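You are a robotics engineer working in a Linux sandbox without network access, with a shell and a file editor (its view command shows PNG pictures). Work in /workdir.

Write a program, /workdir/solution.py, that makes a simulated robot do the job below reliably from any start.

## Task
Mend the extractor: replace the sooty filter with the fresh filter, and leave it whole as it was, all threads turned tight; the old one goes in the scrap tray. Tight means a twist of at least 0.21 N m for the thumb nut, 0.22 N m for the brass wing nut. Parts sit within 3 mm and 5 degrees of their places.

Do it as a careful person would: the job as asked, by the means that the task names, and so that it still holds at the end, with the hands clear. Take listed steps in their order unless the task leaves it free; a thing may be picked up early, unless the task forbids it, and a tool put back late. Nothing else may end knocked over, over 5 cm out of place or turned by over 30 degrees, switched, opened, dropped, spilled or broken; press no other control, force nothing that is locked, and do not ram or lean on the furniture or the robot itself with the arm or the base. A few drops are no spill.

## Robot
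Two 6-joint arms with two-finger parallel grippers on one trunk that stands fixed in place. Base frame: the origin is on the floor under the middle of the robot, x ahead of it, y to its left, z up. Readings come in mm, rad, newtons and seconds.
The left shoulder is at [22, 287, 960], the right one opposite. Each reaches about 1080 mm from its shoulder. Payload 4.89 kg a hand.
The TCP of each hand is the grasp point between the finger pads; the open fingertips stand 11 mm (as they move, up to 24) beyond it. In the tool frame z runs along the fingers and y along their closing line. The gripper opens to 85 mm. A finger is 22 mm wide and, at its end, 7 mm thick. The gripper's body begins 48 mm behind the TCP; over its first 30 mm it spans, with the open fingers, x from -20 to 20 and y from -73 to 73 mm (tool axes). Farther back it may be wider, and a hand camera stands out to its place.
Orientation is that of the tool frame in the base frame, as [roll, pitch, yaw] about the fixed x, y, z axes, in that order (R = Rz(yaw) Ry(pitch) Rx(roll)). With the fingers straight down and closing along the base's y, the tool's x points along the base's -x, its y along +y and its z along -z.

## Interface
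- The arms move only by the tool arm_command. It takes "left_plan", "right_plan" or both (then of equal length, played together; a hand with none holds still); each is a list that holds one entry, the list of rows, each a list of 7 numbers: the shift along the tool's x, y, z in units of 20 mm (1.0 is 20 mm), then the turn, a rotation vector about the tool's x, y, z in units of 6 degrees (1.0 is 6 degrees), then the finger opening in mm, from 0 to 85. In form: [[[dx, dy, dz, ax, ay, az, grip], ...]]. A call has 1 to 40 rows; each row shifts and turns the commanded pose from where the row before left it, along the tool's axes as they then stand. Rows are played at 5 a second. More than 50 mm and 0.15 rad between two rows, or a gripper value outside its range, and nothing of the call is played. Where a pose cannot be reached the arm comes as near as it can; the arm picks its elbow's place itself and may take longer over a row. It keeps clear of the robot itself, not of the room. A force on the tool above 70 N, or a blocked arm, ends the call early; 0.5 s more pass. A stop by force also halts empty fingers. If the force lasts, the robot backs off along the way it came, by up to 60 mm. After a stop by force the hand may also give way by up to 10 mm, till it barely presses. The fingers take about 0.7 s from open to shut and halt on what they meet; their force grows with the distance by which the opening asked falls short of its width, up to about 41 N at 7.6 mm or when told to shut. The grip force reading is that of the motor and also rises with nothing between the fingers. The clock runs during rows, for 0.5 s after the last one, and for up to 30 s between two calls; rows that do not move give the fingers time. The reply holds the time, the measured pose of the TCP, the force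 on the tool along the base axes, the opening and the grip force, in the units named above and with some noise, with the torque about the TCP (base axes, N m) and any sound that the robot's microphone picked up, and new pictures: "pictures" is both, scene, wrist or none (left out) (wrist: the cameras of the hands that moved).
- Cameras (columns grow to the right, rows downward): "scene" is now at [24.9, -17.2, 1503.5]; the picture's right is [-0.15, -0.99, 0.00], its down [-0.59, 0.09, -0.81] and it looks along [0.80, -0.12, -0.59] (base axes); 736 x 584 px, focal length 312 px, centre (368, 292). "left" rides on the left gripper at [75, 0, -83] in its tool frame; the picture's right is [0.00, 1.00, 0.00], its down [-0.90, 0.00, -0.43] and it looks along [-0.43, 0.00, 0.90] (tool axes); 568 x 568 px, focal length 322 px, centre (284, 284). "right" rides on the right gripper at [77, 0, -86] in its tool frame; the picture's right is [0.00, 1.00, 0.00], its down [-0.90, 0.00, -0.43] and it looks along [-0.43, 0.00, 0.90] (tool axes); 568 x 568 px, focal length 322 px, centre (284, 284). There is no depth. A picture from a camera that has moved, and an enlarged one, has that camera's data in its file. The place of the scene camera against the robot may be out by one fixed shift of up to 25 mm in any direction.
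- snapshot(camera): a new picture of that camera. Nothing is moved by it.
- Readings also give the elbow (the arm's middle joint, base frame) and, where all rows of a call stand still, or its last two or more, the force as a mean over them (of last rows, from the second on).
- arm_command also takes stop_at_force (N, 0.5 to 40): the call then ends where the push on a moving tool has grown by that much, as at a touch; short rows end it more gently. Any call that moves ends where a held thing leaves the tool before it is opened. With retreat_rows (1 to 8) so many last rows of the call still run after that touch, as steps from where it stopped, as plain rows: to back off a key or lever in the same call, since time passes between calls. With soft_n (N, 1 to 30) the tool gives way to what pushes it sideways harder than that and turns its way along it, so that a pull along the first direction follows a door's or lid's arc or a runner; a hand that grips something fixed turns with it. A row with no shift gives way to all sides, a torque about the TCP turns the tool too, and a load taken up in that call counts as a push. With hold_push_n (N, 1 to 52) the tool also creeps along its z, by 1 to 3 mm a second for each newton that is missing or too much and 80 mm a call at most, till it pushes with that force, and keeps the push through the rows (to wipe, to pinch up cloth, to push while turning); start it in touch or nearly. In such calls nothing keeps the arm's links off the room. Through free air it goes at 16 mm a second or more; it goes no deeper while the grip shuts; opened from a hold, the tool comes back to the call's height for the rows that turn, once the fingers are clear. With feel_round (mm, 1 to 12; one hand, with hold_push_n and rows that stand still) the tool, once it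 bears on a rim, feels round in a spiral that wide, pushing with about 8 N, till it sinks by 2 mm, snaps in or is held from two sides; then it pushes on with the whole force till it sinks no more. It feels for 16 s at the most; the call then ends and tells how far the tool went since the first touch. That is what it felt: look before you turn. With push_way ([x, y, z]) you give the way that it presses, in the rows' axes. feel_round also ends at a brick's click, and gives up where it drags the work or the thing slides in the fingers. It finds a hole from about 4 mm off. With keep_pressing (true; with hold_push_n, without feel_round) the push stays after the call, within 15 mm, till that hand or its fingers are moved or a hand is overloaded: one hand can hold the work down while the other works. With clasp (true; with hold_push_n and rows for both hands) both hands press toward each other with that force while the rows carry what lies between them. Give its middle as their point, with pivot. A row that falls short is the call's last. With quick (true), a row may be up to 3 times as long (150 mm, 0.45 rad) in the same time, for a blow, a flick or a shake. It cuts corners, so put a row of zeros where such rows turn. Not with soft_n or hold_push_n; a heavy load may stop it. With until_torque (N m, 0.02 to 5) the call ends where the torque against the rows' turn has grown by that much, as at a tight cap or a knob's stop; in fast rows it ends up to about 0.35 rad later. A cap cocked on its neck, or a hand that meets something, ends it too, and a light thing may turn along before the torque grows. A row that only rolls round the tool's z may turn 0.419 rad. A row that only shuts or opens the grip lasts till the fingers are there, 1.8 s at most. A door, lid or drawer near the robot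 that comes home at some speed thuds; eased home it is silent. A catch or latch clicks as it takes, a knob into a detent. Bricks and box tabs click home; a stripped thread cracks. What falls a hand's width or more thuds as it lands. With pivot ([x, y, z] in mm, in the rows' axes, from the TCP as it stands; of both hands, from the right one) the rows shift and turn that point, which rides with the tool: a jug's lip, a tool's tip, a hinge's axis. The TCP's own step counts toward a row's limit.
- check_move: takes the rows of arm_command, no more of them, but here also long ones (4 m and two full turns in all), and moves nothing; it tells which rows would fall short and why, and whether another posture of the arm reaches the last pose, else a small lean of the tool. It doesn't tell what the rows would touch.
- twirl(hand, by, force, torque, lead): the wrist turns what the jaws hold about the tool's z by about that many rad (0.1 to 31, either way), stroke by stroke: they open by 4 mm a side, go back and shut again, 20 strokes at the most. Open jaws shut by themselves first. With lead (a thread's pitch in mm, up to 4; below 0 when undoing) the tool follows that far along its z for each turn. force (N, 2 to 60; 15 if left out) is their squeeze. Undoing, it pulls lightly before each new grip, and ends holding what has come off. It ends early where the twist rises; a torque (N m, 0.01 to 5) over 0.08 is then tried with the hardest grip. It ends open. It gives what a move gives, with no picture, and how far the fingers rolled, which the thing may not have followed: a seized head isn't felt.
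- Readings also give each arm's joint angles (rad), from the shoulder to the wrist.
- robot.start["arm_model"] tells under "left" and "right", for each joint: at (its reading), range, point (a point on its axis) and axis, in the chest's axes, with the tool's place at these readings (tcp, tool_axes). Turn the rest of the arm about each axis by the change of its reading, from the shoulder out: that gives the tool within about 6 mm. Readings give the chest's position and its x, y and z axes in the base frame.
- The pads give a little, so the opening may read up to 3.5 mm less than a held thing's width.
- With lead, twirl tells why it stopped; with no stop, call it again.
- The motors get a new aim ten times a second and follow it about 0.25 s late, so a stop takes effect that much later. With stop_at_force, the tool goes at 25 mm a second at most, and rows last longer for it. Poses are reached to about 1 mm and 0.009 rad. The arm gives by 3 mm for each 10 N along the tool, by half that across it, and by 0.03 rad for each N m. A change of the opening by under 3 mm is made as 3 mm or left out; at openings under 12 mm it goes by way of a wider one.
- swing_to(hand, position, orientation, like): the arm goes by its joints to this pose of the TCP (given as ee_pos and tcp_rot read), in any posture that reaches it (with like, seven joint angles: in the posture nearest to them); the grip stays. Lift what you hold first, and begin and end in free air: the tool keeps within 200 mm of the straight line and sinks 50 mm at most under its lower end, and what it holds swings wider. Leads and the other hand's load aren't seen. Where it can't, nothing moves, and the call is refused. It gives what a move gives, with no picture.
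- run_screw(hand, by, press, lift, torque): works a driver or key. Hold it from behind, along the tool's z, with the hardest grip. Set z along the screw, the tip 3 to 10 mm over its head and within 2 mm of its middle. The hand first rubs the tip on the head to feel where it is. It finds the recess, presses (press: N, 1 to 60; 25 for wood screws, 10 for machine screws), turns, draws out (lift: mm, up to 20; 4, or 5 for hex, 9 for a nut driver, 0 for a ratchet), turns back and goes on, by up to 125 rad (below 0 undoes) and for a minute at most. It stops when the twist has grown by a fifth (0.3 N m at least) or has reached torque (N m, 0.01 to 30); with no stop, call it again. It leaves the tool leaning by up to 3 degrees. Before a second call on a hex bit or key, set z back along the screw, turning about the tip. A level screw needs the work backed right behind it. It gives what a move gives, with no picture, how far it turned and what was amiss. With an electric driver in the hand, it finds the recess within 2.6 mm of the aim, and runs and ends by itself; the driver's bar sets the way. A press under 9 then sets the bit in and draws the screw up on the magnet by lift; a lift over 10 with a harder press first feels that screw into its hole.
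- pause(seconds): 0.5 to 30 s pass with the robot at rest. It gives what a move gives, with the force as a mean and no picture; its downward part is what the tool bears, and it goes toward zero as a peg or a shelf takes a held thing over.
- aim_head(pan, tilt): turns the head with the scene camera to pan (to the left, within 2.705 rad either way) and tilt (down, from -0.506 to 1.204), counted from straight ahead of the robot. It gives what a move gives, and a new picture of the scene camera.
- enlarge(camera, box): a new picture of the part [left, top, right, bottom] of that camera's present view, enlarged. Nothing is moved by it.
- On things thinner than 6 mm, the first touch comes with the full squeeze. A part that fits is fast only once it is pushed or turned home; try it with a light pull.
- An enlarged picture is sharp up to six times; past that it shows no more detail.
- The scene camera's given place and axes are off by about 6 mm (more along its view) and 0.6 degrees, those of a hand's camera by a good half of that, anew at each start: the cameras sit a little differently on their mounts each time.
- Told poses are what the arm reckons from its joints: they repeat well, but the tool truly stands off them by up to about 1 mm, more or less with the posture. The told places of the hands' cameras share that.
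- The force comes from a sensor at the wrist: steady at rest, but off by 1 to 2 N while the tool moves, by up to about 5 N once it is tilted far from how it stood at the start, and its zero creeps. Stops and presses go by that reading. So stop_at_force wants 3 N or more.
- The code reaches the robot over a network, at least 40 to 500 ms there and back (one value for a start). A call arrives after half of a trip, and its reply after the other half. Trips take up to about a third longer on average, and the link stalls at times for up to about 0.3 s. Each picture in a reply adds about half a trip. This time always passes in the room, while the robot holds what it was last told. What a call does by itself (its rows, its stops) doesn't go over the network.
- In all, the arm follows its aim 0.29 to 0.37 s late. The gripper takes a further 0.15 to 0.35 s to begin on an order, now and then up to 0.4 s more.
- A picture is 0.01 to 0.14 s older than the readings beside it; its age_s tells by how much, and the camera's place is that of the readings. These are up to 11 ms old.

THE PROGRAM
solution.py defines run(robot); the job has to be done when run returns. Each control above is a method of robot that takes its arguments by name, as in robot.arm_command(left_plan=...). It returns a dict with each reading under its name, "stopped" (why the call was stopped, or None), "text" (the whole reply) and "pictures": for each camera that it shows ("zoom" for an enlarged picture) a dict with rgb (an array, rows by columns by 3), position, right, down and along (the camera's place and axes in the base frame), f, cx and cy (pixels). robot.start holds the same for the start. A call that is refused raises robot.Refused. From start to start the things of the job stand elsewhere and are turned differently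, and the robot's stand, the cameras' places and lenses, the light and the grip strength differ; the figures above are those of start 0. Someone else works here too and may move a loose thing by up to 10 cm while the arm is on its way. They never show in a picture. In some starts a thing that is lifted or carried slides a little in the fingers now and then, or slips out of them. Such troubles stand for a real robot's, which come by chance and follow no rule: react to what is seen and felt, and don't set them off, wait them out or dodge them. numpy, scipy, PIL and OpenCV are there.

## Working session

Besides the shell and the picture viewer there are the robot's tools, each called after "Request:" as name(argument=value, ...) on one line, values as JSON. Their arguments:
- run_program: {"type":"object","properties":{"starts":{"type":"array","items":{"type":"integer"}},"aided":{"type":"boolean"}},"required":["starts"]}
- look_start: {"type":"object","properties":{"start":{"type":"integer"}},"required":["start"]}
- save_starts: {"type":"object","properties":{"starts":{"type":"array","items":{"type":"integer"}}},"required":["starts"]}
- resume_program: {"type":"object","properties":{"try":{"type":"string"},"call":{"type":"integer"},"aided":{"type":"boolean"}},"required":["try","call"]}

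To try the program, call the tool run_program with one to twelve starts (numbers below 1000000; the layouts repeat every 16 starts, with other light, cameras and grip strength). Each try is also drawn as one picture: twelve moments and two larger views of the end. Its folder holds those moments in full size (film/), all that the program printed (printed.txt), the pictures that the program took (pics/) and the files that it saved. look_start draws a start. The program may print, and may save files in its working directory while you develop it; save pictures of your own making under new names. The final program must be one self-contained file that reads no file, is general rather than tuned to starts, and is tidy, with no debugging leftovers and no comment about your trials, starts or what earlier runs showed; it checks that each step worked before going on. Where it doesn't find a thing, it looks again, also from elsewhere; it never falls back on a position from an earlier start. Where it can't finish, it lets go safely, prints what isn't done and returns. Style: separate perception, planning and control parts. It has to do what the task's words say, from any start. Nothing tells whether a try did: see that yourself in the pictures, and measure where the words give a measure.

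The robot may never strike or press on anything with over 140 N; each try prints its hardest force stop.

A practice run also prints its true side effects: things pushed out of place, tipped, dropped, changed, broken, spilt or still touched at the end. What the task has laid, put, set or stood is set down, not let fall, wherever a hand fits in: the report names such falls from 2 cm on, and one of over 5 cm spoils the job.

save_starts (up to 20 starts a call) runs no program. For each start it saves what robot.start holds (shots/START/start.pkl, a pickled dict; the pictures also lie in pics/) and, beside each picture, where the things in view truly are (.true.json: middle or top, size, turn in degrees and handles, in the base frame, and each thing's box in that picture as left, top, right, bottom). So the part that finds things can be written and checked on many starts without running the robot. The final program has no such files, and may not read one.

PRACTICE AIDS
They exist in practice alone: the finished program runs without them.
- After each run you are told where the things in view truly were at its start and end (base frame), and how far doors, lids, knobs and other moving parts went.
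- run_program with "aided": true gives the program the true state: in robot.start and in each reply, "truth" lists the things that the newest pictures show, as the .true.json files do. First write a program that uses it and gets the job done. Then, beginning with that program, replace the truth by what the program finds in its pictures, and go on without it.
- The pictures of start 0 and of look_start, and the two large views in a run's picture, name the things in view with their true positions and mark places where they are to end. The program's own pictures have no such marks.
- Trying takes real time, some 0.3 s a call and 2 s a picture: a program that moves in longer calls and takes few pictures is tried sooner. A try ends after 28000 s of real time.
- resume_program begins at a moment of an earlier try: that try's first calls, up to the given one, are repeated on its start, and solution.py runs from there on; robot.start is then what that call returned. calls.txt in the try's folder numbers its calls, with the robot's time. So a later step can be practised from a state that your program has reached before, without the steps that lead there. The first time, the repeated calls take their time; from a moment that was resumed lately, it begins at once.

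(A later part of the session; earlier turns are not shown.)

```bash
cd /workdir; ls; cat build.sh; wc -l src/*; cat src/p1_geometry*
```

```text
__pycache__
build.sh
dev
pics
runs
shots
solution.py
src
start0
#!/bin/bash
cd /workdir
if [ "$1" = final ]; then cat src/p*.py > solution.py; else cat src/p*.py dev/hooks.py $@ > solution.py; fi
python -m py_compile solution.py && wc -l solution.py
  445 src/p1_geometry.py
  383 src/p2_perception.py
  376 src/p3_planning.py
  466 src/p4_control.py
  150 src/p5_job.py
 1820 total
"""Replace the filter of a bench fume extractor with a two-armed robot.

The file has five parts: geometry (poses and models of the things), perception
(poses from pictures), planning (reach, clearance, grasps, routes), control
(arm motions and hand skills) and the job itself. Units are mm, rad, N and N m.
"""
import itertools
from contextlib import suppress
from dataclasses import dataclass, replace
from functools import cached_property, lru_cache, partial, reduce

import cv2
import numpy as np
from scipy.ndimage import median_filter
from scipy.spatial.transform import Rotation

# =============================================================================
# Geometry
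# =============================================================================

DEG = np.pi / 180
X, Y, Z = np.eye(3)


class Trouble(Exception):
    """A step did not work out."""


class NoWay(Trouble):
    """An arm has no clear way to a pose."""


def pose(place=(0, 0, 0), axes=np.eye(3)):
    T = np.eye(4)
    T[:3, :3], T[:3, 3] = axes, place
    return T


def turn(axis, angle):
    return Rotation.from_rotvec(np.asarray(axis, float) * angle).as_matrix()


def upright(place, yaw=0.0):
    return pose(place, turn(Z, yaw))


def inverse(T):
    return pose(-T[:3, :3].T @ T[:3, 3], T[:3, :3].T)


def apply(T, points):
    return np.asarray(points, float) @ T[:3, :3].T + T[:3, 3]


def shifted(T, by):
    return pose(T[:3, 3] + by, T[:3, :3])


def place_of(T):
    return T[:3, 3].copy()


def yaw_of(T):
    return np.arctan2(T[1, 0] - T[0, 1], T[0, 0] + T[1, 1])


def tilt_of(T):
    return np.arccos(np.clip(T[2, 2], -1, 1))


def gap_between(A, B):
    return np.linalg.norm(A[:3, 3] - B[:3, 3])


def swung(T, about, angle):
    """A pose turned about the vertical through a point."""
    return upright(about, angle) @ shifted(T, -np.asarray(about))


def wrap(angle, period=2 * np.pi):
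    return (angle + period / 2) % period - period / 2


def spread(start, end, spacing):
    """Points at even spacing on a line, without its ends."""
    count = max(1, int(round(np.linalg.norm(end - start) / spacing)))
    return start + np.outer((np.arange(count) + 0.5) / count, end - start)


def lines(ends, spacing):
    """Points and tangents on straight edges."""
    runs = [spread(a, b, spacing) for a, b in ends]
    ways = [np.tile((b - a) / np.linalg.norm(b - a), (len(run), 1)) for (a, b), run in zip(ends, runs)]
    return list(zip(runs, ways))


class Frustum:
    """A cylinder or cut cone on the z axis through `at`, with an optional bore."""

    def __init__(self, low, high, radius, top_radius=None, bore=0.0, at=(0, 0)):
        self.low, self.high, self.bore = low, high, bore
        self.radii = (radius, radius if top_radius is None else top_radius)
        self.at = np.array([*at, 0.0])

    def distance(self, points):
        r = np.hypot(points[..., 0] - self.at[0], points[..., 1] - self.at[1])
        z = points[..., 2]
        radial = r - np.interp(z, (self.low, self.high), self.radii)
        if self.bore:
            radial = np.maximum(radial, self.bore - r)
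        return np.maximum(radial, np.maximum(self.low - z, z - self.high))

    def ring(self, radius, height, spacing):
        angles = np.linspace(0, 2 * np.pi, max(10, int(2 * np.pi * radius / spacing)), endpoint=False)
        out = np.c_[np.cos(angles), np.sin(angles), 0 * angles]
        return self.at + radius * out + height * Z, np.cross(Z, out)

    def contours(self, eye, spacing):
        found = [self.ring(r, z, spacing) for r, z in zip(self.radii, (self.low, self.high))]
        if self.bore:
            found += [self.ring(self.bore, z, spacing) for z in (self.low, self.high)]
        ex, ey, ez = eye - self.at
        slope = (self.radii[1] - self.radii[0]) / (self.high - self.low)
        ratio = (self.radii[0] + slope * (ez - self.low)) / max(np.hypot(ex, ey), 1e-6)
        if abs(ratio) < 1:
            for side in (-1, 1):
                out = turn(Z, np.arctan2(ey, ex) + side * np.arccos(ratio))[:, 0]
                ends = [self.at + r * out + z * Z for r, z in zip(self.radii, (self.low, self.high))]
                found += lines([ends], spacing)
        return found

    def skin(self, spacing):
        heights = np.linspace(self.low, self.high, 2 + int((self.high - self.low) / spacing))
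        return np.vstack([self.ring(np.interp(z, (self.low, self.high), self.radii), z, spacing)[0] for z in heights])


class Prism:
    """A convex polygon (anticlockwise, in the xy plane of `frame`) drawn out along z."""

    def __init__(self, corners, low, high, frame=np.eye(4)):
        corners = np.array(corners, float)
        sides = np.roll(corners, -1, 0) - corners
        normals = np.c_[sides[:, 1], -sides[:, 0], 0 * sides[:, 0]] / np.hypot(*sides.T)[:, None]
        self.faces = [apply(frame, np.c_[corners, np.full(len(corners), z)]) for z in (low, high)]
        self.normals = np.vstack([normals, -Z, Z]) @ frame[:3, :3].T
        self.offsets = np.sum(self.normals * np.vstack([self.faces[0], self.faces[0][0], self.faces[1][0]]), 1)

    def distance(self, points):
        return reduce(np.maximum, (points @ normal - offset for normal, offset in zip(self.normals, self.offsets)))

    def contours(self, eye, spacing):
        ends = [pair for face in self.faces for pair in zip(face, np.roll(face, -1, 0))]
        return lines(ends + list(zip(*self.faces)), spacing)

    def skin(self, spacing):
        return np.vstack(self.faces + [points for points, _ in self.contours(None, spacing)])


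class Basin(Prism):
    """A prism that is hollow, with thin walls, and open at the top."""

    def distance(self, points):
        outside = [points @ normal - offset for normal, offset in zip(self.normals, self.offsets)]
        return np.maximum(reduce(np.maximum, outside), -2.5 - reduce(np.maximum, outside[:-1]))


def box(xs, ys, zs, frame=np.eye(4)):
    (x0, x1), (y0, y1) = sorted(xs), sorted(ys)
    return Prism([(x0, y0), (x1, y0), (x1, y1), (x0, y1)], *zs, frame)


class Shape:
    """A thing's model: a union of simple solids, its main colour, and whether it looks alike all round."""

    def __init__(self, solids, colour=None, is_round=False):
        self.solids, self.colour, self.is_round = solids, colour, is_round

    def distance(self, points):
        """Signed distance; too small, never too large, near corners."""
        return reduce(np.minimum, (solid.distance(points) for solid in self.solids))

    @cached_property
    def skin(self):
        return np.vstack(self.solid_skins)

    @cached_property
    def solid_skins(self):
        return [solid.skin(7.0) for solid in self.solids]

    @cached_property
    def middle(self):
        return (self.skin.min(0) + self.skin.max(0)) / 2

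    @cached_property
    def size(self):
        return np.linalg.norm(self.skin - self.middle, axis=1).max()

    @cached_property
    def core(self):
        """Points well inside the main solid."""
        skin = self.solid_skins[0]
        skin = skin[np.linspace(0, len(skin) - 1, 40).astype(int)]
        return skin.mean(0) + 0.7 * (skin - skin.mean(0))

    def resting(self, tilt, roll=0.0):
        """The pose on the plane z = 0, tipped towards x, with the middle over the origin."""
        axes = turn(Y, tilt) @ turn(Z, roll)
        return pose(np.append(-(axes @ self.middle)[:2], -(self.skin @ axes[2]).min()), axes)


@dataclass(eq=False)
class Body:
    shape: Shape
    pose: np.ndarray

    def distance(self, points):
        return self.shape.distance(apply(inverse(self.pose), points))

    def nearness(self, coordinates, limit):
        """The distance, up to a limit, of many points given as arrays of x, y and z."""
        def within(values, skin):
            bounds = zip(values, skin.min(0) - limit, skin.max(0) + limit)
            return np.flatnonzero(reduce(np.logical_and, ((v > low) & (v < high) for v, low, high in bounds)))

        flat = coordinates.reshape(3, -1)
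        found = np.full(flat.shape[1], float(limit))
        near = within(flat, apply(self.pose, self.shape.skin))
        local = self.pose[:3, :3].T @ (flat[:, near] - self.pose[:3, 3:])
        for solid, skin in zip(self.shape.solids, self.shape.solid_skins) if len(near) else ():
            nearer = within(local, skin)
            found[near[nearer]] = np.minimum(found[near[nearer]], solid.distance(local[:, nearer].T))
        return found.reshape(coordinates.shape[1:])

    @property
    def middle(self):
        return apply(self.pose, self.shape.middle)

    @property
    def bottom(self):
        return apply(self.pose, self.shape.skin)[:, 2].min()

    @property
    def is_tipped(self):
        return tilt_of(self.pose) > 30 * DEG

    @property
    def may_roll(self):
        return self.shape.is_round and abs(self.pose[2, 2]) < 0.3

    def agrees_with(self, other_pose):
        axes = (2,) if self.shape.is_round else (0, 2)
        turned = any(self.pose[:3, k] @ other_pose[:3, k] < np.cos(12 * DEG) for k in axes)
        return gap_between(self.pose, other_pose) < (40 if self.may_roll else 4) and not turned


# The extractor's parts. Each origin is the middle of the part's underside.
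DECK = 76.0
STUD_OFFSET, STUD_TOP, ROD_TOP = 83.0, DECK + 18, DECK + 115
FLANGE, FILTER_HEIGHT, LID_HEIGHT = 4.0, 85.0, 16.0
PITCH = 1.25
TRAY_FLOOR = 4.0


def threaded_pin(x, top):
    return [Frustum(DECK, top - 1, 4.0, at=(x, 0)), Frustum(top - 1, top, 4.0, 3.0, at=(x, 0))]


def point_symmetric(half):
    return half + [(-x, -y) for x, y in half]


def wing(yaw):
    outline = [(7, 3), (12, 4), (18, 11), (18, 20), (13.3, 21), (6.5, 11)]
    return Prism(outline, -2, 2, pose(axes=turn(Z, yaw) @ turn(X, np.pi / 2)))


CASE = Shape([box((-106.7, 106.7), (-64.2, 64.2), (0.8, DECK - 0.8))], 'teal')
HOUSING = Shape(CASE.solids + threaded_pin(0, ROD_TOP) + threaded_pin(-STUD_OFFSET, STUD_TOP)
                + threaded_pin(STUD_OFFSET, STUD_TOP), 'teal')
FLANGE_OUTLINE = point_symmetric([(97.7, -8), (97.7, 8), (85.5, 18), (20, 53), (-20, 53), (-85.5, 18)])
COWL = Shape([Frustum(FLANGE, 124.3, 43), Frustum(124.3, 144, 43, 25.5), Frustum(144, 172, 25.5),
              Prism(FLANGE_OUTLINE, 0, FLANGE)], 'grey')
FILTER = Shape([Frustum(5, 80, 28, bore=17), Frustum(0, 5, 29, bore=17), Frustum(80, 85, 29, bore=17)], 'dark', True)
LID = Shape([Frustum(0, 4, 29, bore=5), Frustum(4, LID_HEIGHT, 14, bore=5)], 'grey', True)
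THUMB_NUT = Shape([Frustum(5, 18, 15, bore=4.4), Frustum(0, 5, 9, bore=4.4)], 'dark', True)
WING_NUT = Shape([Frustum(0, 10.5, 8.3, bore=4.4), wing(0), wing(np.pi)], 'brass')
TRAY = Shape([Basin(point_symmetric([(57, -62), (57, 62), (52, 67), (-52, 67)]), 2, 29.5)], 'red')
CLOSED_EXTRACTOR = Shape(CASE.solids + [Frustum(DECK + solid.low, DECK + solid.high, *solid.radii)
                                        for solid in COWL.solids[:3]], 'teal')
# The bench top, and the zones behind and beside the extractor that the arms keep out of.
BENCH_TOP = Shape([box((-900, 900), (-500, 340), (-60, 0))])
KEEP_OUT = [Shape([box(*extent)]) for extent in (
    ((-900, 900), (340, 400), (-60, 900)), ((-500, 500), (160, 340), (0, 250)), ((285, 900), (-65, 340), (0, 110)))]


@dataclass(frozen=True)
class Tumble:
    """How a kind of part lies when it has tipped over, and how it is stood up again. Angles in degrees."""
    rests: tuple  # pairs of tilt and roll
    width: float  # between the fingers
    waist: float  # where it is gripped, from its underside
    tilts: tuple  # at which it may be let go, best first


@dataclass(frozen=True)
class Kind:
    """How a kind of part is held, and how it sits on the extractor."""
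    shape: Shape
    tumble: Tumble
    width: float       # between the fingers
    opening: int       # of the fingers before the grip
    floor: float       # height of the fingertips over the part's underside
    rise: float        # lift that frees it from what it sits over
    rim: float         # height over its seat at which it catches when off centre
    lead: float = 0.0  # height over its seat at which a nut rests before it is turned
    tight: float = 0.0  # least twist that a nut must be given
    firm: float = 0.0  # twist that is aimed at


COWL_TUMBLE = Tumble(((96, 60), (96, 90), (96, 120)), 51, 158, (0,))
FILTER_TUMBLE = Tumble(((90, 0),), 58, 55, (0, 10))
LID_TUMBLE = Tumble(((180, 0),), 58, 2, (45, 55, 63, 70))
THUMB_TUMBLE = Tumble(((90, 0), (180, 0)), 29.5, 12, (0, 12, 22, 30, 90))
WING_TUMBLE = Tumble(((90, 72), (90, 90), (90, 108), (123, 90)), 36, 15, (0, 12, 22, 30, 90))
COWL_KIND = Kind(COWL, COWL_TUMBLE, 51, 85, 145, 119, STUD_TOP - DECK)
FILTER_KIND = Kind(FILTER, FILTER_TUMBLE, 58, 85, 60, ROD_TOP - DECK, 8)
LID_KIND = Kind(LID, LID_TUMBLE, 28, 54, 6.5, 30, 30)
THUMB_KIND = Kind(THUMB_NUT, THUMB_TUMBLE, 29.5, 46, 4.3, 14, 14, 7.5, 0.21, 0.36)
WING_KIND = Kind(WING_NUT, WING_TUMBLE, 16.5, 46, 3, 14, 14, 7.5, 0.22, 0.37)


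@dataclass(eq=False)
class Part(Body):
    name: str
    kind: Kind
    seat: np.ndarray      # in the housing's frame
    state: str            # 'seated', 'screwed', 'held', 'loose', 'fallen' or 'lost'
    raised: float = 0.0   # how far a nut stands over its seat
    twist: float = 0.0    # the greatest that a nut has been given

    @property
    def width(self):
        return self.kind.tumble.width if self.is_tipped else self.kind.width

    @property
    def opening(self):
        return min(round(self.width) + (40 if self.may_roll else 24), 85) if self.is_tipped else self.kind.opening


class World:
    """What the robot knows of the bench and the things on it."""

    def __init__(self, housing_pose):
        def part(name, kind, x, z, state='seated'):
            return Part(kind.shape, housing_pose @ pose((x, 0, z)), name, kind, pose((x, 0, z)), state)

        self.housing = Body(HOUSING, housing_pose)
        self.tray = None
        self.bench = None
        self.wing_nuts = [part(f'{side} wing nut', WING_KIND, x, DECK + FLANGE, 'screwed')
                          for side, x in (('right', STUD_OFFSET), ('left', -STUD_OFFSET))]
        self.cowl = part('cowl', COWL_KIND, 0, DECK)
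        self.thumb_nut = part('thumb nut', THUMB_KIND, 0, DECK + FILTER_HEIGHT + LID_HEIGHT, 'screwed')
        self.lid = part('lid', LID_KIND, 0, DECK + FILTER_HEIGHT)
        self.old_filter = part('sooty filter', FILTER_KIND, 0, DECK)
        self.new_filter = part('fresh filter', FILTER_KIND, 0, DECK, 'lost')
        self.parts = [*self.wing_nuts, self.cowl, self.thumb_nut, self.lid, self.old_filter, self.new_filter]

    def place_housing(self, new_pose):
        """Note where the housing is, with all that is on it."""
        change = new_pose @ inverse(self.housing.pose)
        for body in (self.housing, *self.mounted_parts):
            body.pose = change @ body.pose

    def move_housing(self, new_pose):
        """Note that the housing has slid on the bench."""
        self.place_housing(shifted(new_pose, (self.bench_height - new_pose[2, 3]) * Z))

    @property
    def mounted_parts(self):
        return [part for part in self.parts if part.state in ('seated', 'screwed')]

    @property
    def bench_height(self):
        return self.housing.pose[2, 3]

    def is_in_tray(self, part):
        return np.all(np.abs(apply(inverse(self.tray.pose), part.middle)[:2]) < TRAY.skin.max(0)[:2] - 8)

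    def is_over_seat(self, part, part_pose):
        return np.hypot(*(part_pose - self.seat_of(part))[:2, 3]) < 15

    def seat_of(self, part):
        return self.housing.pose @ part.seat

    def things(self, but=None):
        standing = [part for part in self.parts if part.state not in ('held', 'lost')]
        return [body for body in (self.housing, self.tray, *standing) if body not in (None, but)]

    def zones(self):
        return [Body(shape, self.housing.pose) for shape in KEEP_OUT]

    def obstacles(self, but=None):
        return [*self.things(but), *self.zones(), Body(BENCH_TOP, self.housing.pose)]


def fingertip(opening):
    """How far the fingertips stand beyond the TCP."""
    return np.sqrt(57.4 ** 2 - (opening / 2 - 5.5) ** 2) - 32.9


def pads(opening):
    tip = fingertip(opening)
    return [box((-11, 11), (s * opening / 2, s * (opening / 2 + 7.5)), (tip - 37.5, tip)) for s in (-1, 1)]


def link(start, end, half_width):
    """A finger link between two (y, z) joints."""
    way = np.subtract(end, start)
    frame = pose((0, *start), turn(X, np.arctan2(-way[0], way[1])))
    return box((-half_width, half_width), (-6.5, 6.5), (-6, np.linalg.norm(way) + 6), frame)


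@lru_cache(maxsize=None)
def hand_shape(opening):
    """The gripper with its camera, in the tool frame."""
    tip = fingertip(opening)
    y, z = opening / 2 + 7.7, tip - 44.6
    swing = np.arctan2(37, 43.9) - np.arctan2(y - 13.2, z + 77.5)
    knuckle_y = 30.6 + 31.5 * np.cos(swing) + 4.1 * np.sin(swing)
    knuckle_z = -80 + 31.5 * np.sin(swing) - 4.1 * np.cos(swing)
    solids = pads(opening)
    for s in (-1, 1):
        solids += [box((-11, 11), (s * y, s * (y + 6.5)), (tip - 45, tip - 8)),
                   link((s * 13.2, -77.5), (s * y, z), 19.5),
                   link((s * knuckle_y, knuckle_z), (s * (y + 18), z - 5), 13.5)]
    camera = pose((78, 0, -90), turn(Y, -25.6 * DEG))
    return Shape(solids + [Frustum(-200, -90, 38.5), box((-30, 30), (-30, 30), (-90, -60)),
                           box((-53, -31), (-16, 16), (-113, -75)), box((-15, 15), (-15, 15), (-15, 15), camera)])


RESTING_HAND = Shape([Frustum(-300, 25, 95)])
PAD_FACE = [(10.8, -27.5), (10.8, 4.3), (9.9, 7.2), (5.8, 9.3), (-5.8, 9.3), (-9.9, 7.2), (-10.8, 4.3), (-10.8, -27.5)]
OPEN_PADS = Shape([Prism(PAD_FACE, *sorted((s * inner, s * outer)), pose(axes=turn(X, np.pi / 2)))
                   for s in (-1, 1) for inner, outer in ((42.4, 43.8), (43.8, 49.0))])
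```

```bash
cd /workdir; cat src/p2_perception*
```

```text
# =============================================================================
# Perception
# =============================================================================

class View:
    """A picture with its camera, and the hand that may hide things in it."""

    def __init__(self, picture, camera=None, hand=None):
        self.rgb = np.asarray(picture['rgb'])
        self.camera = camera_of(picture) if camera is None else camera
        self.focal, self.centre = picture['f'], np.array([picture['cx'], picture['cy']], float)
        self.extent = np.array(self.rgb.shape[1::-1])
        self.hand = hand

    @property
    def eye(self):
        return self.camera[:3, 3]

    def project(self, points):
        """Pixel coordinates, and the size of a pixel at each point."""
        local = apply(inverse(self.camera), points)
        depth = np.maximum(local[..., 2:], 1.0)
        return self.centre + self.focal * local[..., :2] / depth, depth[..., 0] / self.focal

    def shows(self, pixels, border=3):
        return np.all((pixels > border) & (pixels < self.extent - border), -1)

    def at_height(self, pixel, height):
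        ray = self.camera[:3, :3] @ np.append((np.asarray(pixel) - self.centre) / self.focal, 1)
        return self.eye + ray * (height - self.eye[2]) / ray[2]

    @cached_property
    def tones(self):
        return cv2.GaussianBlur(np.log(self.rgb.astype(np.float32) + 15), (0, 0), 1.0)

    @cached_property
    def colours(self):
        """For each colour name, how much each pixel is of that colour (0 to 1)."""
        red, green, blue = cv2.split(np.log(cv2.GaussianBlur(self.rgb.astype(np.float32), (0, 0), 1.2) + 4))
        warmth = red - blue
        woody = (warmth > 0.1) & (warmth < 0.55) & (green > np.log(100)) & (red > green)
        wood_warmth, wood_tone = (np.median(warmth[woody]), np.median(green[woody])) if woody.any() else (0.25, 5.2)

        def above(value, level, width):
            return np.clip((value - level) / width + 0.5, 0, 1)

        found = {'teal': above(green - red, 0.18, 0.12) * above(green - blue, -0.22, 0.1),
                 'red': above(red - green, 0.5, 0.2) * above(blue - green, -0.45, 0.2),
                 'brass': above(green - blue, 0.45, 0.2),
                 'dark': above(wood_tone - green, 0.6, 0.3)}
        plain = (1 - found['teal']) * (1 - found['red']) * (1 - found['brass'])
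        found['grey'] = plain * above(wood_warmth - warmth, 0.12, 0.08) * above(green, wood_tone - 1.2, 0.3)
        found['wood'] = plain * (1 - found['dark']) * above(warmth, wood_warmth - 0.12, 0.08)
        found['dark'] = plain * found['dark']
        return found

    def colour_at(self, name, points):
        pixels, _ = self.project(points)
        return pick(self.colours[name], pixels)

    def edge_maps(self, shrink):
        """Edge strength (0 to 1) for eight directions of the normal, in a shrunk picture."""
        size = np.maximum((self.extent / shrink).astype(int), 8)
        small = cv2.resize(self.tones, tuple(size), interpolation=cv2.INTER_AREA)
        gx, gy = (cv2.Sobel(small, cv2.CV_32F, *order) / 8 for order in ((1, 0), (0, 1)))
        slopes = [np.abs(gx * np.cos(a) + gy * np.sin(a)).max(2) for a in np.arange(8) * np.pi / 8]
        across = [np.maximum(slopes[k] - slopes[(k + 4) % 8], 0) for k in range(8)]
        return np.array([cv2.GaussianBlur(s / (s + 0.04), (0, 0), 0.8) for s in across]), size / self.extent


def camera_of(picture):
    left, _, right = np.linalg.svd(np.column_stack([picture[key] for key in ('right', 'down', 'along')]))
    return pose(picture['position'], left @ right)


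def pick(image, pixels, *layer):
    """The image's values at pixels; 0 outside it."""
    columns, rows = np.moveaxis(np.floor(pixels).astype(int), -1, 0)
    height, width = image.shape[-2:]
    inside = (columns >= 0) & (columns < width) & (rows >= 0) & (rows < height)
    return inside * image[(*layer, rows.clip(0, height - 1), columns.clip(0, width - 1))]


SIGHT_STEPS = 0.6 * 1.2 ** np.arange(34)


def outline(body, view, others=()):
    """The contour points of a body that the view can show, and their tangents, in the body's frame."""
    eye = apply(inverse(body.pose), view.eye)
    spacing = np.clip(body.shape.size / 14, 1.2, 4.0)
    points, tangents = map(np.vstack, zip(*(c for solid in body.shape.solids for c in solid.contours(eye, spacing))))
    rays = (eye - points) / np.linalg.norm(eye - points, axis=1)[:, None]
    keep = view.shows(view.project(apply(body.pose, points))[0]) & (np.abs(np.sum(rays * tangents, 1)) < 0.95)
    points, tangents, rays = points[keep], tangents[keep], rays[keep]
    steps = np.minimum(SIGHT_STEPS, np.linalg.norm(eye - body.shape.middle) - 45)
    sight = points[:, None] + rays[:, None] * steps[:, None]
    seen = body.shape.distance(sight).min(1, initial=1) > -0.1
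    for other in [*others, *([view.hand] if view.hand else [])]:
        seen[seen] = other.distance(apply(body.pose, sight[seen, 4:])).min(1, initial=1) > -0.1
    return points[seen], tangents[seen]


def picture_normals(view, points, tangents):
    pixels, grain = view.project(points)
    way = view.project(points + 0.1 * tangents)[0] - pixels
    return pixels, np.c_[-way[:, 1], way[:, 0]] / np.hypot(*way.T)[:, None], grain


def nearest_edges(view, pixels, normals, reach):
    """For each contour pixel the offset along its normal of the likeliest edge, and that edge's strength."""
    offsets = np.arange(-int(reach.max()) - 3, int(reach.max()) + 4)
    profile = 0
    for aside in (-2, 0, 2):
        spots = pixels[:, None] - 0.5 + offsets[:, None] * normals[:, None] + aside * (normals[:, ::-1] * (-1, 1))[:, None]
        profile = profile + cv2.remap(view.tones, spots.astype(np.float32), None, cv2.INTER_LINEAR,
                                      borderMode=cv2.BORDER_REPLICATE) / 3
    slope = np.linalg.norm(profile[:, 2:] - profile[:, :-2], axis=2) / 2
    before, here, after = slope[:, :-2], slope[:, 1:-1], slope[:, 2:]
    spot = offsets[2:-2] + 0.5 * (after - before) / np.maximum(2 * here - before - after, 1e-6)
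    strength = np.where((here >= before) & (here > after), here ** 2 / (here ** 2 + 0.025 ** 2), 0)
    best = np.argmax(strength * np.exp(-2 * np.minimum((spot / reach[:, None]) ** 2, 50)), 1)[:, None]
    return np.take_along_axis(spot, best, 1)[:, 0], np.take_along_axis(strength, best, 1)[:, 0]


@dataclass
class Sighting:
    pose: np.ndarray
    support: float


def best_of(sightings):
    return max(sightings, key=lambda sighting: sighting.support, default=Sighting(np.eye(4), 0.0))


def fit(body, view, doubt, others, reach, start):
    """Move a body from a starting pose until its contours lie on a picture's edges.

    `doubt` is the uncertainty of the body's given pose: three shifts and three
    turns about its middle. `reach` is the first search width.
    """
    doubt, shape, T = np.asarray(doubt, float), body.shape, start
    for round_ in range(9):
        if round_ % 4 == 0:
            points, tangents = outline(Body(shape, T), view, others)
        if len(points) < 8:
            return Sighting(T, 0.0)
        world, middle = apply(T, points), apply(T, shape.middle)
        pixels, normals, grain = picture_normals(view, world, tangents @ T[:3, :3].T)
        noise = np.hypot(max(0.15, shape.size / 250), 0.5 * grain)
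        width = np.maximum(reach * 0.65 ** round_, 3 * noise)
        offset, strength = nearest_edges(view, pixels, normals, width / grain)
        miss = offset * grain
        across = np.column_stack([np.sum((view.project(world + 0.1 * axis)[0] - pixels) * normals, 1)
                                  for axis in (X, Y, Z)]) * grain[:, None] / 0.1
        agreement = strength * np.maximum(1 - (miss / width) ** 2, 0) ** 2
        J = np.c_[across, np.cross(world - middle, across)] * doubt
        weight = agreement / noise ** 2 * min(1, 30 / len(points))
        drift = np.r_[middle - body.middle, Rotation.from_matrix(T[:3, :3] @ body.pose[:3, :3].T).as_rotvec()]
        step = doubt * np.linalg.solve(J.T @ (J * weight[:, None]) + np.eye(6),
                                       J.T @ (weight * miss) - drift / np.where(doubt > 0, doubt, np.inf))
        T = pose(middle + step[:3], turn(step[3:], 1)) @ shifted(T, -middle)
    return Sighting(T, agreement.mean())


def disc(radius, spacing):
    ticks = np.arange(-int(radius / spacing), int(radius / spacing) + 1) * spacing
    xs, ys = np.meshgrid(ticks, ticks)
    inside = np.hypot(xs, ys) <= radius
    return np.c_[xs[inside], ys[inside], 0 * xs[inside]]


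def peaks(scores, places, apart, count):
    """Indices of the best scores whose places lie apart."""
    scores, found = scores.copy(), []
    while len(found) < count and scores.max() > -np.inf:
        found.append(int(np.argmax(scores)))
        scores[np.linalg.norm(places - places[found[-1]], axis=1) < apart] = -np.inf
    return found


def colour_spots(body, view, radius, count):
    """Poses within a radius at which the view has the body's colour, and less of it all round."""
    shifts = disc(radius, max(body.shape.size / 8, radius / 60))
    core = apply(body.pose, body.shape.core)
    ring = body.middle + Frustum(0, 1, 1).ring(1.3 * body.shape.size, 0, body.shape.size / 3)[0] @ view.camera[:3, :3].T
    inside, around = (view.colour_at(body.shape.colour, points + shifts[:, None]).mean(1) for points in (core, ring))
    best = peaks(inside - 0.6 * around, shifts, body.shape.size * 0.8, count)
    return [shifted(body.pose, shifts[k]) for k in best if inside[k] > 0.4]


def search(shape, guesses, view, radius, doubt, others=()):
    """The best sighting of a shape within a radius, sideways, of one of the guessed poses."""
    spacing = max(radius / 10, 0.5)
    shifts = disc(radius, spacing)
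    maps, scale = view.edge_maps(max(1.0, spacing / view.project(apply(guesses[0], shape.middle))[1] / 1.5))
    starts = []
    for guess in guesses:
        points, tangents = outline(Body(shape, guess), view, others)
        if len(points) < 8:
            continue
        world = apply(guess, points)
        _, normals, _ = picture_normals(view, world, tangents @ guess[:3, :3].T)
        layer = np.round(np.arctan2(normals[:, 1], normals[:, 0]) / (np.pi / 8)).astype(int) % 8
        score = pick(maps, view.project(world + shifts[:, None])[0] * scale, layer).mean(1)
        starts += [(score[k], guess, shifts[k]) for k in peaks(score, shifts, 3 * spacing, 2)]
    return best_of(fit(Body(shape, guess), view, doubt, others, max(2.0, 2 * spacing), shifted(guess, shift))
                   for _, guess, shift in sorted(starts, key=lambda start: -start[0])[:3])


SURE = 0.5
STANDING, LYING, ASKEW = (5, 5, 1, 0, 0, 0.1), (5, 5, 1, 0.08, 0.08, 0.1), (5, 5, 5, 0.1, 0.1, 0.1)


class Camera:
    """The scene camera or, with an arm, that hand's camera. `shift` corrects its told place."""

    def __init__(self, robot, arm=None):
        self.robot, self.arm = robot, arm
        self.name = arm.side if arm else 'scene'
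        self.lens = robot.start['pictures'][self.name]
        self.mount = inverse(self.carrier) @ camera_of(self.lens)
        self.shift = np.zeros(3)

    @property
    def carrier(self):
        return self.arm.pose if self.arm else np.eye(4)

    def view(self, place=None, radius=None):
        """A new picture; of a place, enlarged as far as the radius around it allows."""
        window = (0, 0, 0, 0)
        if place is not None:
            whole = View(self.lens, self.carrier @ shifted(self.mount, self.shift))
            pixel, grain = whole.project(place)
            half = np.clip(radius / grain, whole.extent.min() / 14, whole.extent.min() / 2)
            pixel = np.clip(pixel, half, whole.extent - half)
            window = [int(edge) for edge in (*(pixel - half), *(pixel + half))]
        if any(window):
            picture = self.robot.enlarge(camera=self.name, box=window)['pictures']['zoom']
        else:
            picture = self.robot.snapshot(camera=self.name)['pictures'][self.name]
        carrier = camera_of(picture) @ inverse(self.mount)
        hand = Body(hand_shape(round(self.arm.width)), carrier) if self.arm else None
        return View(picture, carrier @ shifted(self.mount, self.shift), hand)

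    def aim(self, place):
        """Turn the head towards a place."""
        ray = place - place_of(self.mount)
        reply = self.robot.aim_head(pan=np.arctan2(ray[1], ray[0]), tilt=np.arctan2(-ray[2], np.hypot(*ray[:2])))
        self.mount = camera_of(reply['pictures'][self.name])

    def calibrate(self):
        """Measure a hand camera's place against the open finger pads."""
        self.shift = np.zeros(3)
        view = self.view(apply(self.arm.pose, -8 * Z), 75)
        tool = view.hand.pose
        view.camera, view.hand = inverse(tool) @ view.camera, Body(Shape(view.hand.shape.solids[2:8]), np.eye(4))
        found = search(OPEN_PADS, [pose(z * Z) for z in np.arange(-16.5, 17, 1.5)], view, 10, (3, 3, 3, 0, 0, 0))
        if found.support > 0.65:
            self.shift = -place_of(found.pose)
        return found.support > 0.65


def turnings(shape, T, most=np.pi):
    """A pose in all the turns about the vertical, up to an angle, that look different."""
    step = 15 * DEG if shape.size < 30 else 10 * DEG
    period = 2 * np.pi if abs(T[2, 2]) < 0.9 else step if shape.is_round else np.pi
    angles = wrap(np.arange(round(period / step)) * step, period)
    return [swung(T, apply(T, shape.middle), angle) for angle in angles if abs(angle) <= most]


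def look_at(camera, body, others, radius=10):
    """Where a thing is, if it is near its known place."""
    radius = 40 if body.may_roll else radius
    view = camera.view(body.middle, body.shape.size + radius)
    guesses = turnings(body.shape, body.pose, np.pi if body.shape.size < 30 and not body.is_tipped else 16 * DEG)
    found = search(body.shape, guesses, view, radius, STANDING if tilt_of(body.pose) < DEG else LYING, others)
    return found.pose if found.support > SURE else None


def along_sight(view, shape, T, rise):
    """A pose raised along the line of sight."""
    ray = view.eye - apply(T, shape.middle)
    return shifted(T, rise * ray / ray[2])


def likeliest(sightings, shape, view, others):
    """The sightings, best first, at which a shape would neither stand within other things nor be hidden by them."""
    def is_free(T):
        points = np.vstack([apply(T, shape.core) + 2 * Z, spread(apply(T, shape.middle), view.eye, 4)])
        return all(other.distance(points).min() > -1 for other in others)

    return sorted((found for found in sightings if found.support > SURE / 2 and is_free(found.pose)),
                  key=lambda found: -found.support)


def hunt(camera, body, others, radius, height_doubt=0.0):
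    """Where a standing thing is, within a wide radius, and at its known height unless that is in doubt."""
    shape, view = body.shape, camera.view(body.middle, radius + body.shape.size)
    doubt = (15, 15, max(height_doubt / 2, np.linalg.norm(view.eye - body.middle) / 100), 0, 0, 0.1)
    spots = [T for T in colour_spots(body, view, radius, 10) if all(o.distance(apply(T, shape.middle)) > 0 for o in others)]
    rises = sorted({0, -height_doubt, height_doubt})
    rough = [search(shape, [T for rise in rises for T in turnings(shape, along_sight(view, shape, spot, rise))], view,
                    max(20, 0.4 * shape.size), doubt, others) for spot in spots[:8 if shape.size < 60 else 3]]
    for sighting in likeliest(rough, shape, view, others)[:2]:
        view = camera.view(apply(sighting.pose, shape.middle), shape.size + 15)
        found = search(shape, [sighting.pose], view, 8, doubt, others)
        if found.support > SURE:
            return along_sight(view, shape, found.pose, 0 if height_doubt else (body.pose - found.pose)[2, 3])
    return None


def look_at_seat(camera, part, seat, others):
    """How a part sits that has fallen on its pins, be it home or caught on them."""
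    heights = np.arange(part.kind.lead, part.kind.rim + 4, 6)
    guesses = [T for height in heights for T in turnings(part.shape, shifted(seat, height * Z))]
    found = search(part.shape, guesses, camera.view(apply(seat, part.shape.middle), part.shape.size + 30), 8, ASKEW, others)
    return found.pose if found.support > SURE + 0.1 else None


def hunt_fallen(camera, part, bench_height, others, radius):
    """Where and how a part lies that has fallen on the bench, into the tray or on the extractor."""
    def lies(point, rest):
        """The poses in one rest, on whatever bears the part along the line of sight to a point."""
        middle = apply(rest, shape.middle)
        for level in bench_height + np.array([FILTER_HEIGHT, DECK + FLANGE, DECK, TRAY_FLOOR, 0]):
            T = along_sight(view, shape, shifted(rest, point - middle), level + middle[2] - point[2])
            underneath = apply(T, shape.middle) - (middle[2] + 1.5) * Z + disc(4, 4)
            if level == bench_height or any(other.distance(underneath).min() < 1 for other in others):
                return turnings(shape, T)

    shape = part.shape
    rests = [shape.resting(tilt * DEG, roll * DEG) for tilt, roll in ((0, 0), *part.kind.tumble.rests)]
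    place = pose((*part.middle[:2], bench_height))
    view = camera.view(place_of(place), radius + shape.size)
    spots = [apply(T, shape.middle) for T in colour_spots(Body(shape, place), view, radius, 10 if shape.size < 60 else 4)]
    rough = [search(shape, [T for rest in rests for T in lies(spot, rest)], view, max(12, 0.5 * shape.size),
                    (15, 15, 1, 0, 0, 0.1), others) for spot in spots]
    for sighting in likeliest(rough, shape, view, others)[:2]:
        point = apply(sighting.pose, shape.middle)
        view = camera.view(point, shape.size + 15)
        close = [search(shape, lies(point, rest), view, 8, LYING if k else STANDING, others) for k, rest in enumerate(rests)]
        found = best_of(likeliest(close, shape, view, others))
        if found.support > SURE:
            return found.pose
    return None


def look_at_load(camera, load, most_swing):
    """How a held part sits in the tool frame: as it was taken, or slid down and swung between the pads."""
    view = camera.view(apply(camera.arm.pose, load.middle), load.shape.size + 20)
    tool, doubt = view.hand.pose, (3, 3, 3, 0.02, 0.02, 0 if load.shape.is_round else 0.1)
    slid = [shifted(tool @ pose(12 * Z, turn(Y, swing)) @ pose(-12 * Z) @ load.pose, -drop * Z)
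            for swing in np.arange(-most_swing, most_swing + DEG, 4 * DEG) for drop in (-4, 0, 4, 8, 12)]
    as_taken, moved = (search(load.shape, guesses, view, 6, doubt) for guesses in ([tool @ load.pose], slid))
    found = moved if moved.support > as_taken.support + 0.05 else as_taken
    return inverse(tool) @ found.pose if found.support > SURE - 0.1 else None


class Bench:
    """A map of the bare bench top around a frame that lies on it."""
    CELL, SPAN = 4.0, 500

    def __init__(self, view, frame):
        self.frame = frame
        xs, ys = np.meshgrid(*[np.arange(-self.SPAN, self.SPAN, self.CELL) + self.CELL / 2] * 2)
        pixels = view.project(apply(frame, np.dstack([xs, ys, 0 * xs])))[0]
        tone = cv2.GaussianBlur(pick(view.tones.mean(2), pixels), (0, 0), 0.9)
        slopes = np.gradient(tone)
        long_edges = np.hypot(median_filter(slopes[0], (1, 41)), median_filter(slopes[1], (41, 1)))
        wood, near = pick(view.colours['wood'], pixels) > 0.5, np.hypot(xs, ys) < 200
        bare = wood & (np.hypot(*slopes) < 0.11) & (tone > np.median(tone[wood & near]) - 0.4)
        _, marks, stats, _ = cv2.connectedComponentsWithStats((~bare).astype(np.uint8))
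        bare = (bare | (stats[marks, cv2.CC_STAT_AREA] < 15)) & (long_edges < 0.042)
        bare = cv2.morphologyEx(bare.astype(np.uint8), cv2.MORPH_OPEN, cv2.getStructuringElement(cv2.MORPH_ELLIPSE, (9, 9)))
        _, patches = cv2.connectedComponents(bare)
        top = np.isin(patches, patches[near & (patches > 0)])
        self.rooms = cv2.distanceTransform(top.astype(np.uint8), cv2.DIST_L2, 5) * self.CELL

    def room_at(self, points):
        """The distance from points to the nearest edge or thing."""
        return pick(self.rooms, (apply(inverse(self.frame), points)[..., :2] + self.SPAN) / self.CELL)
```

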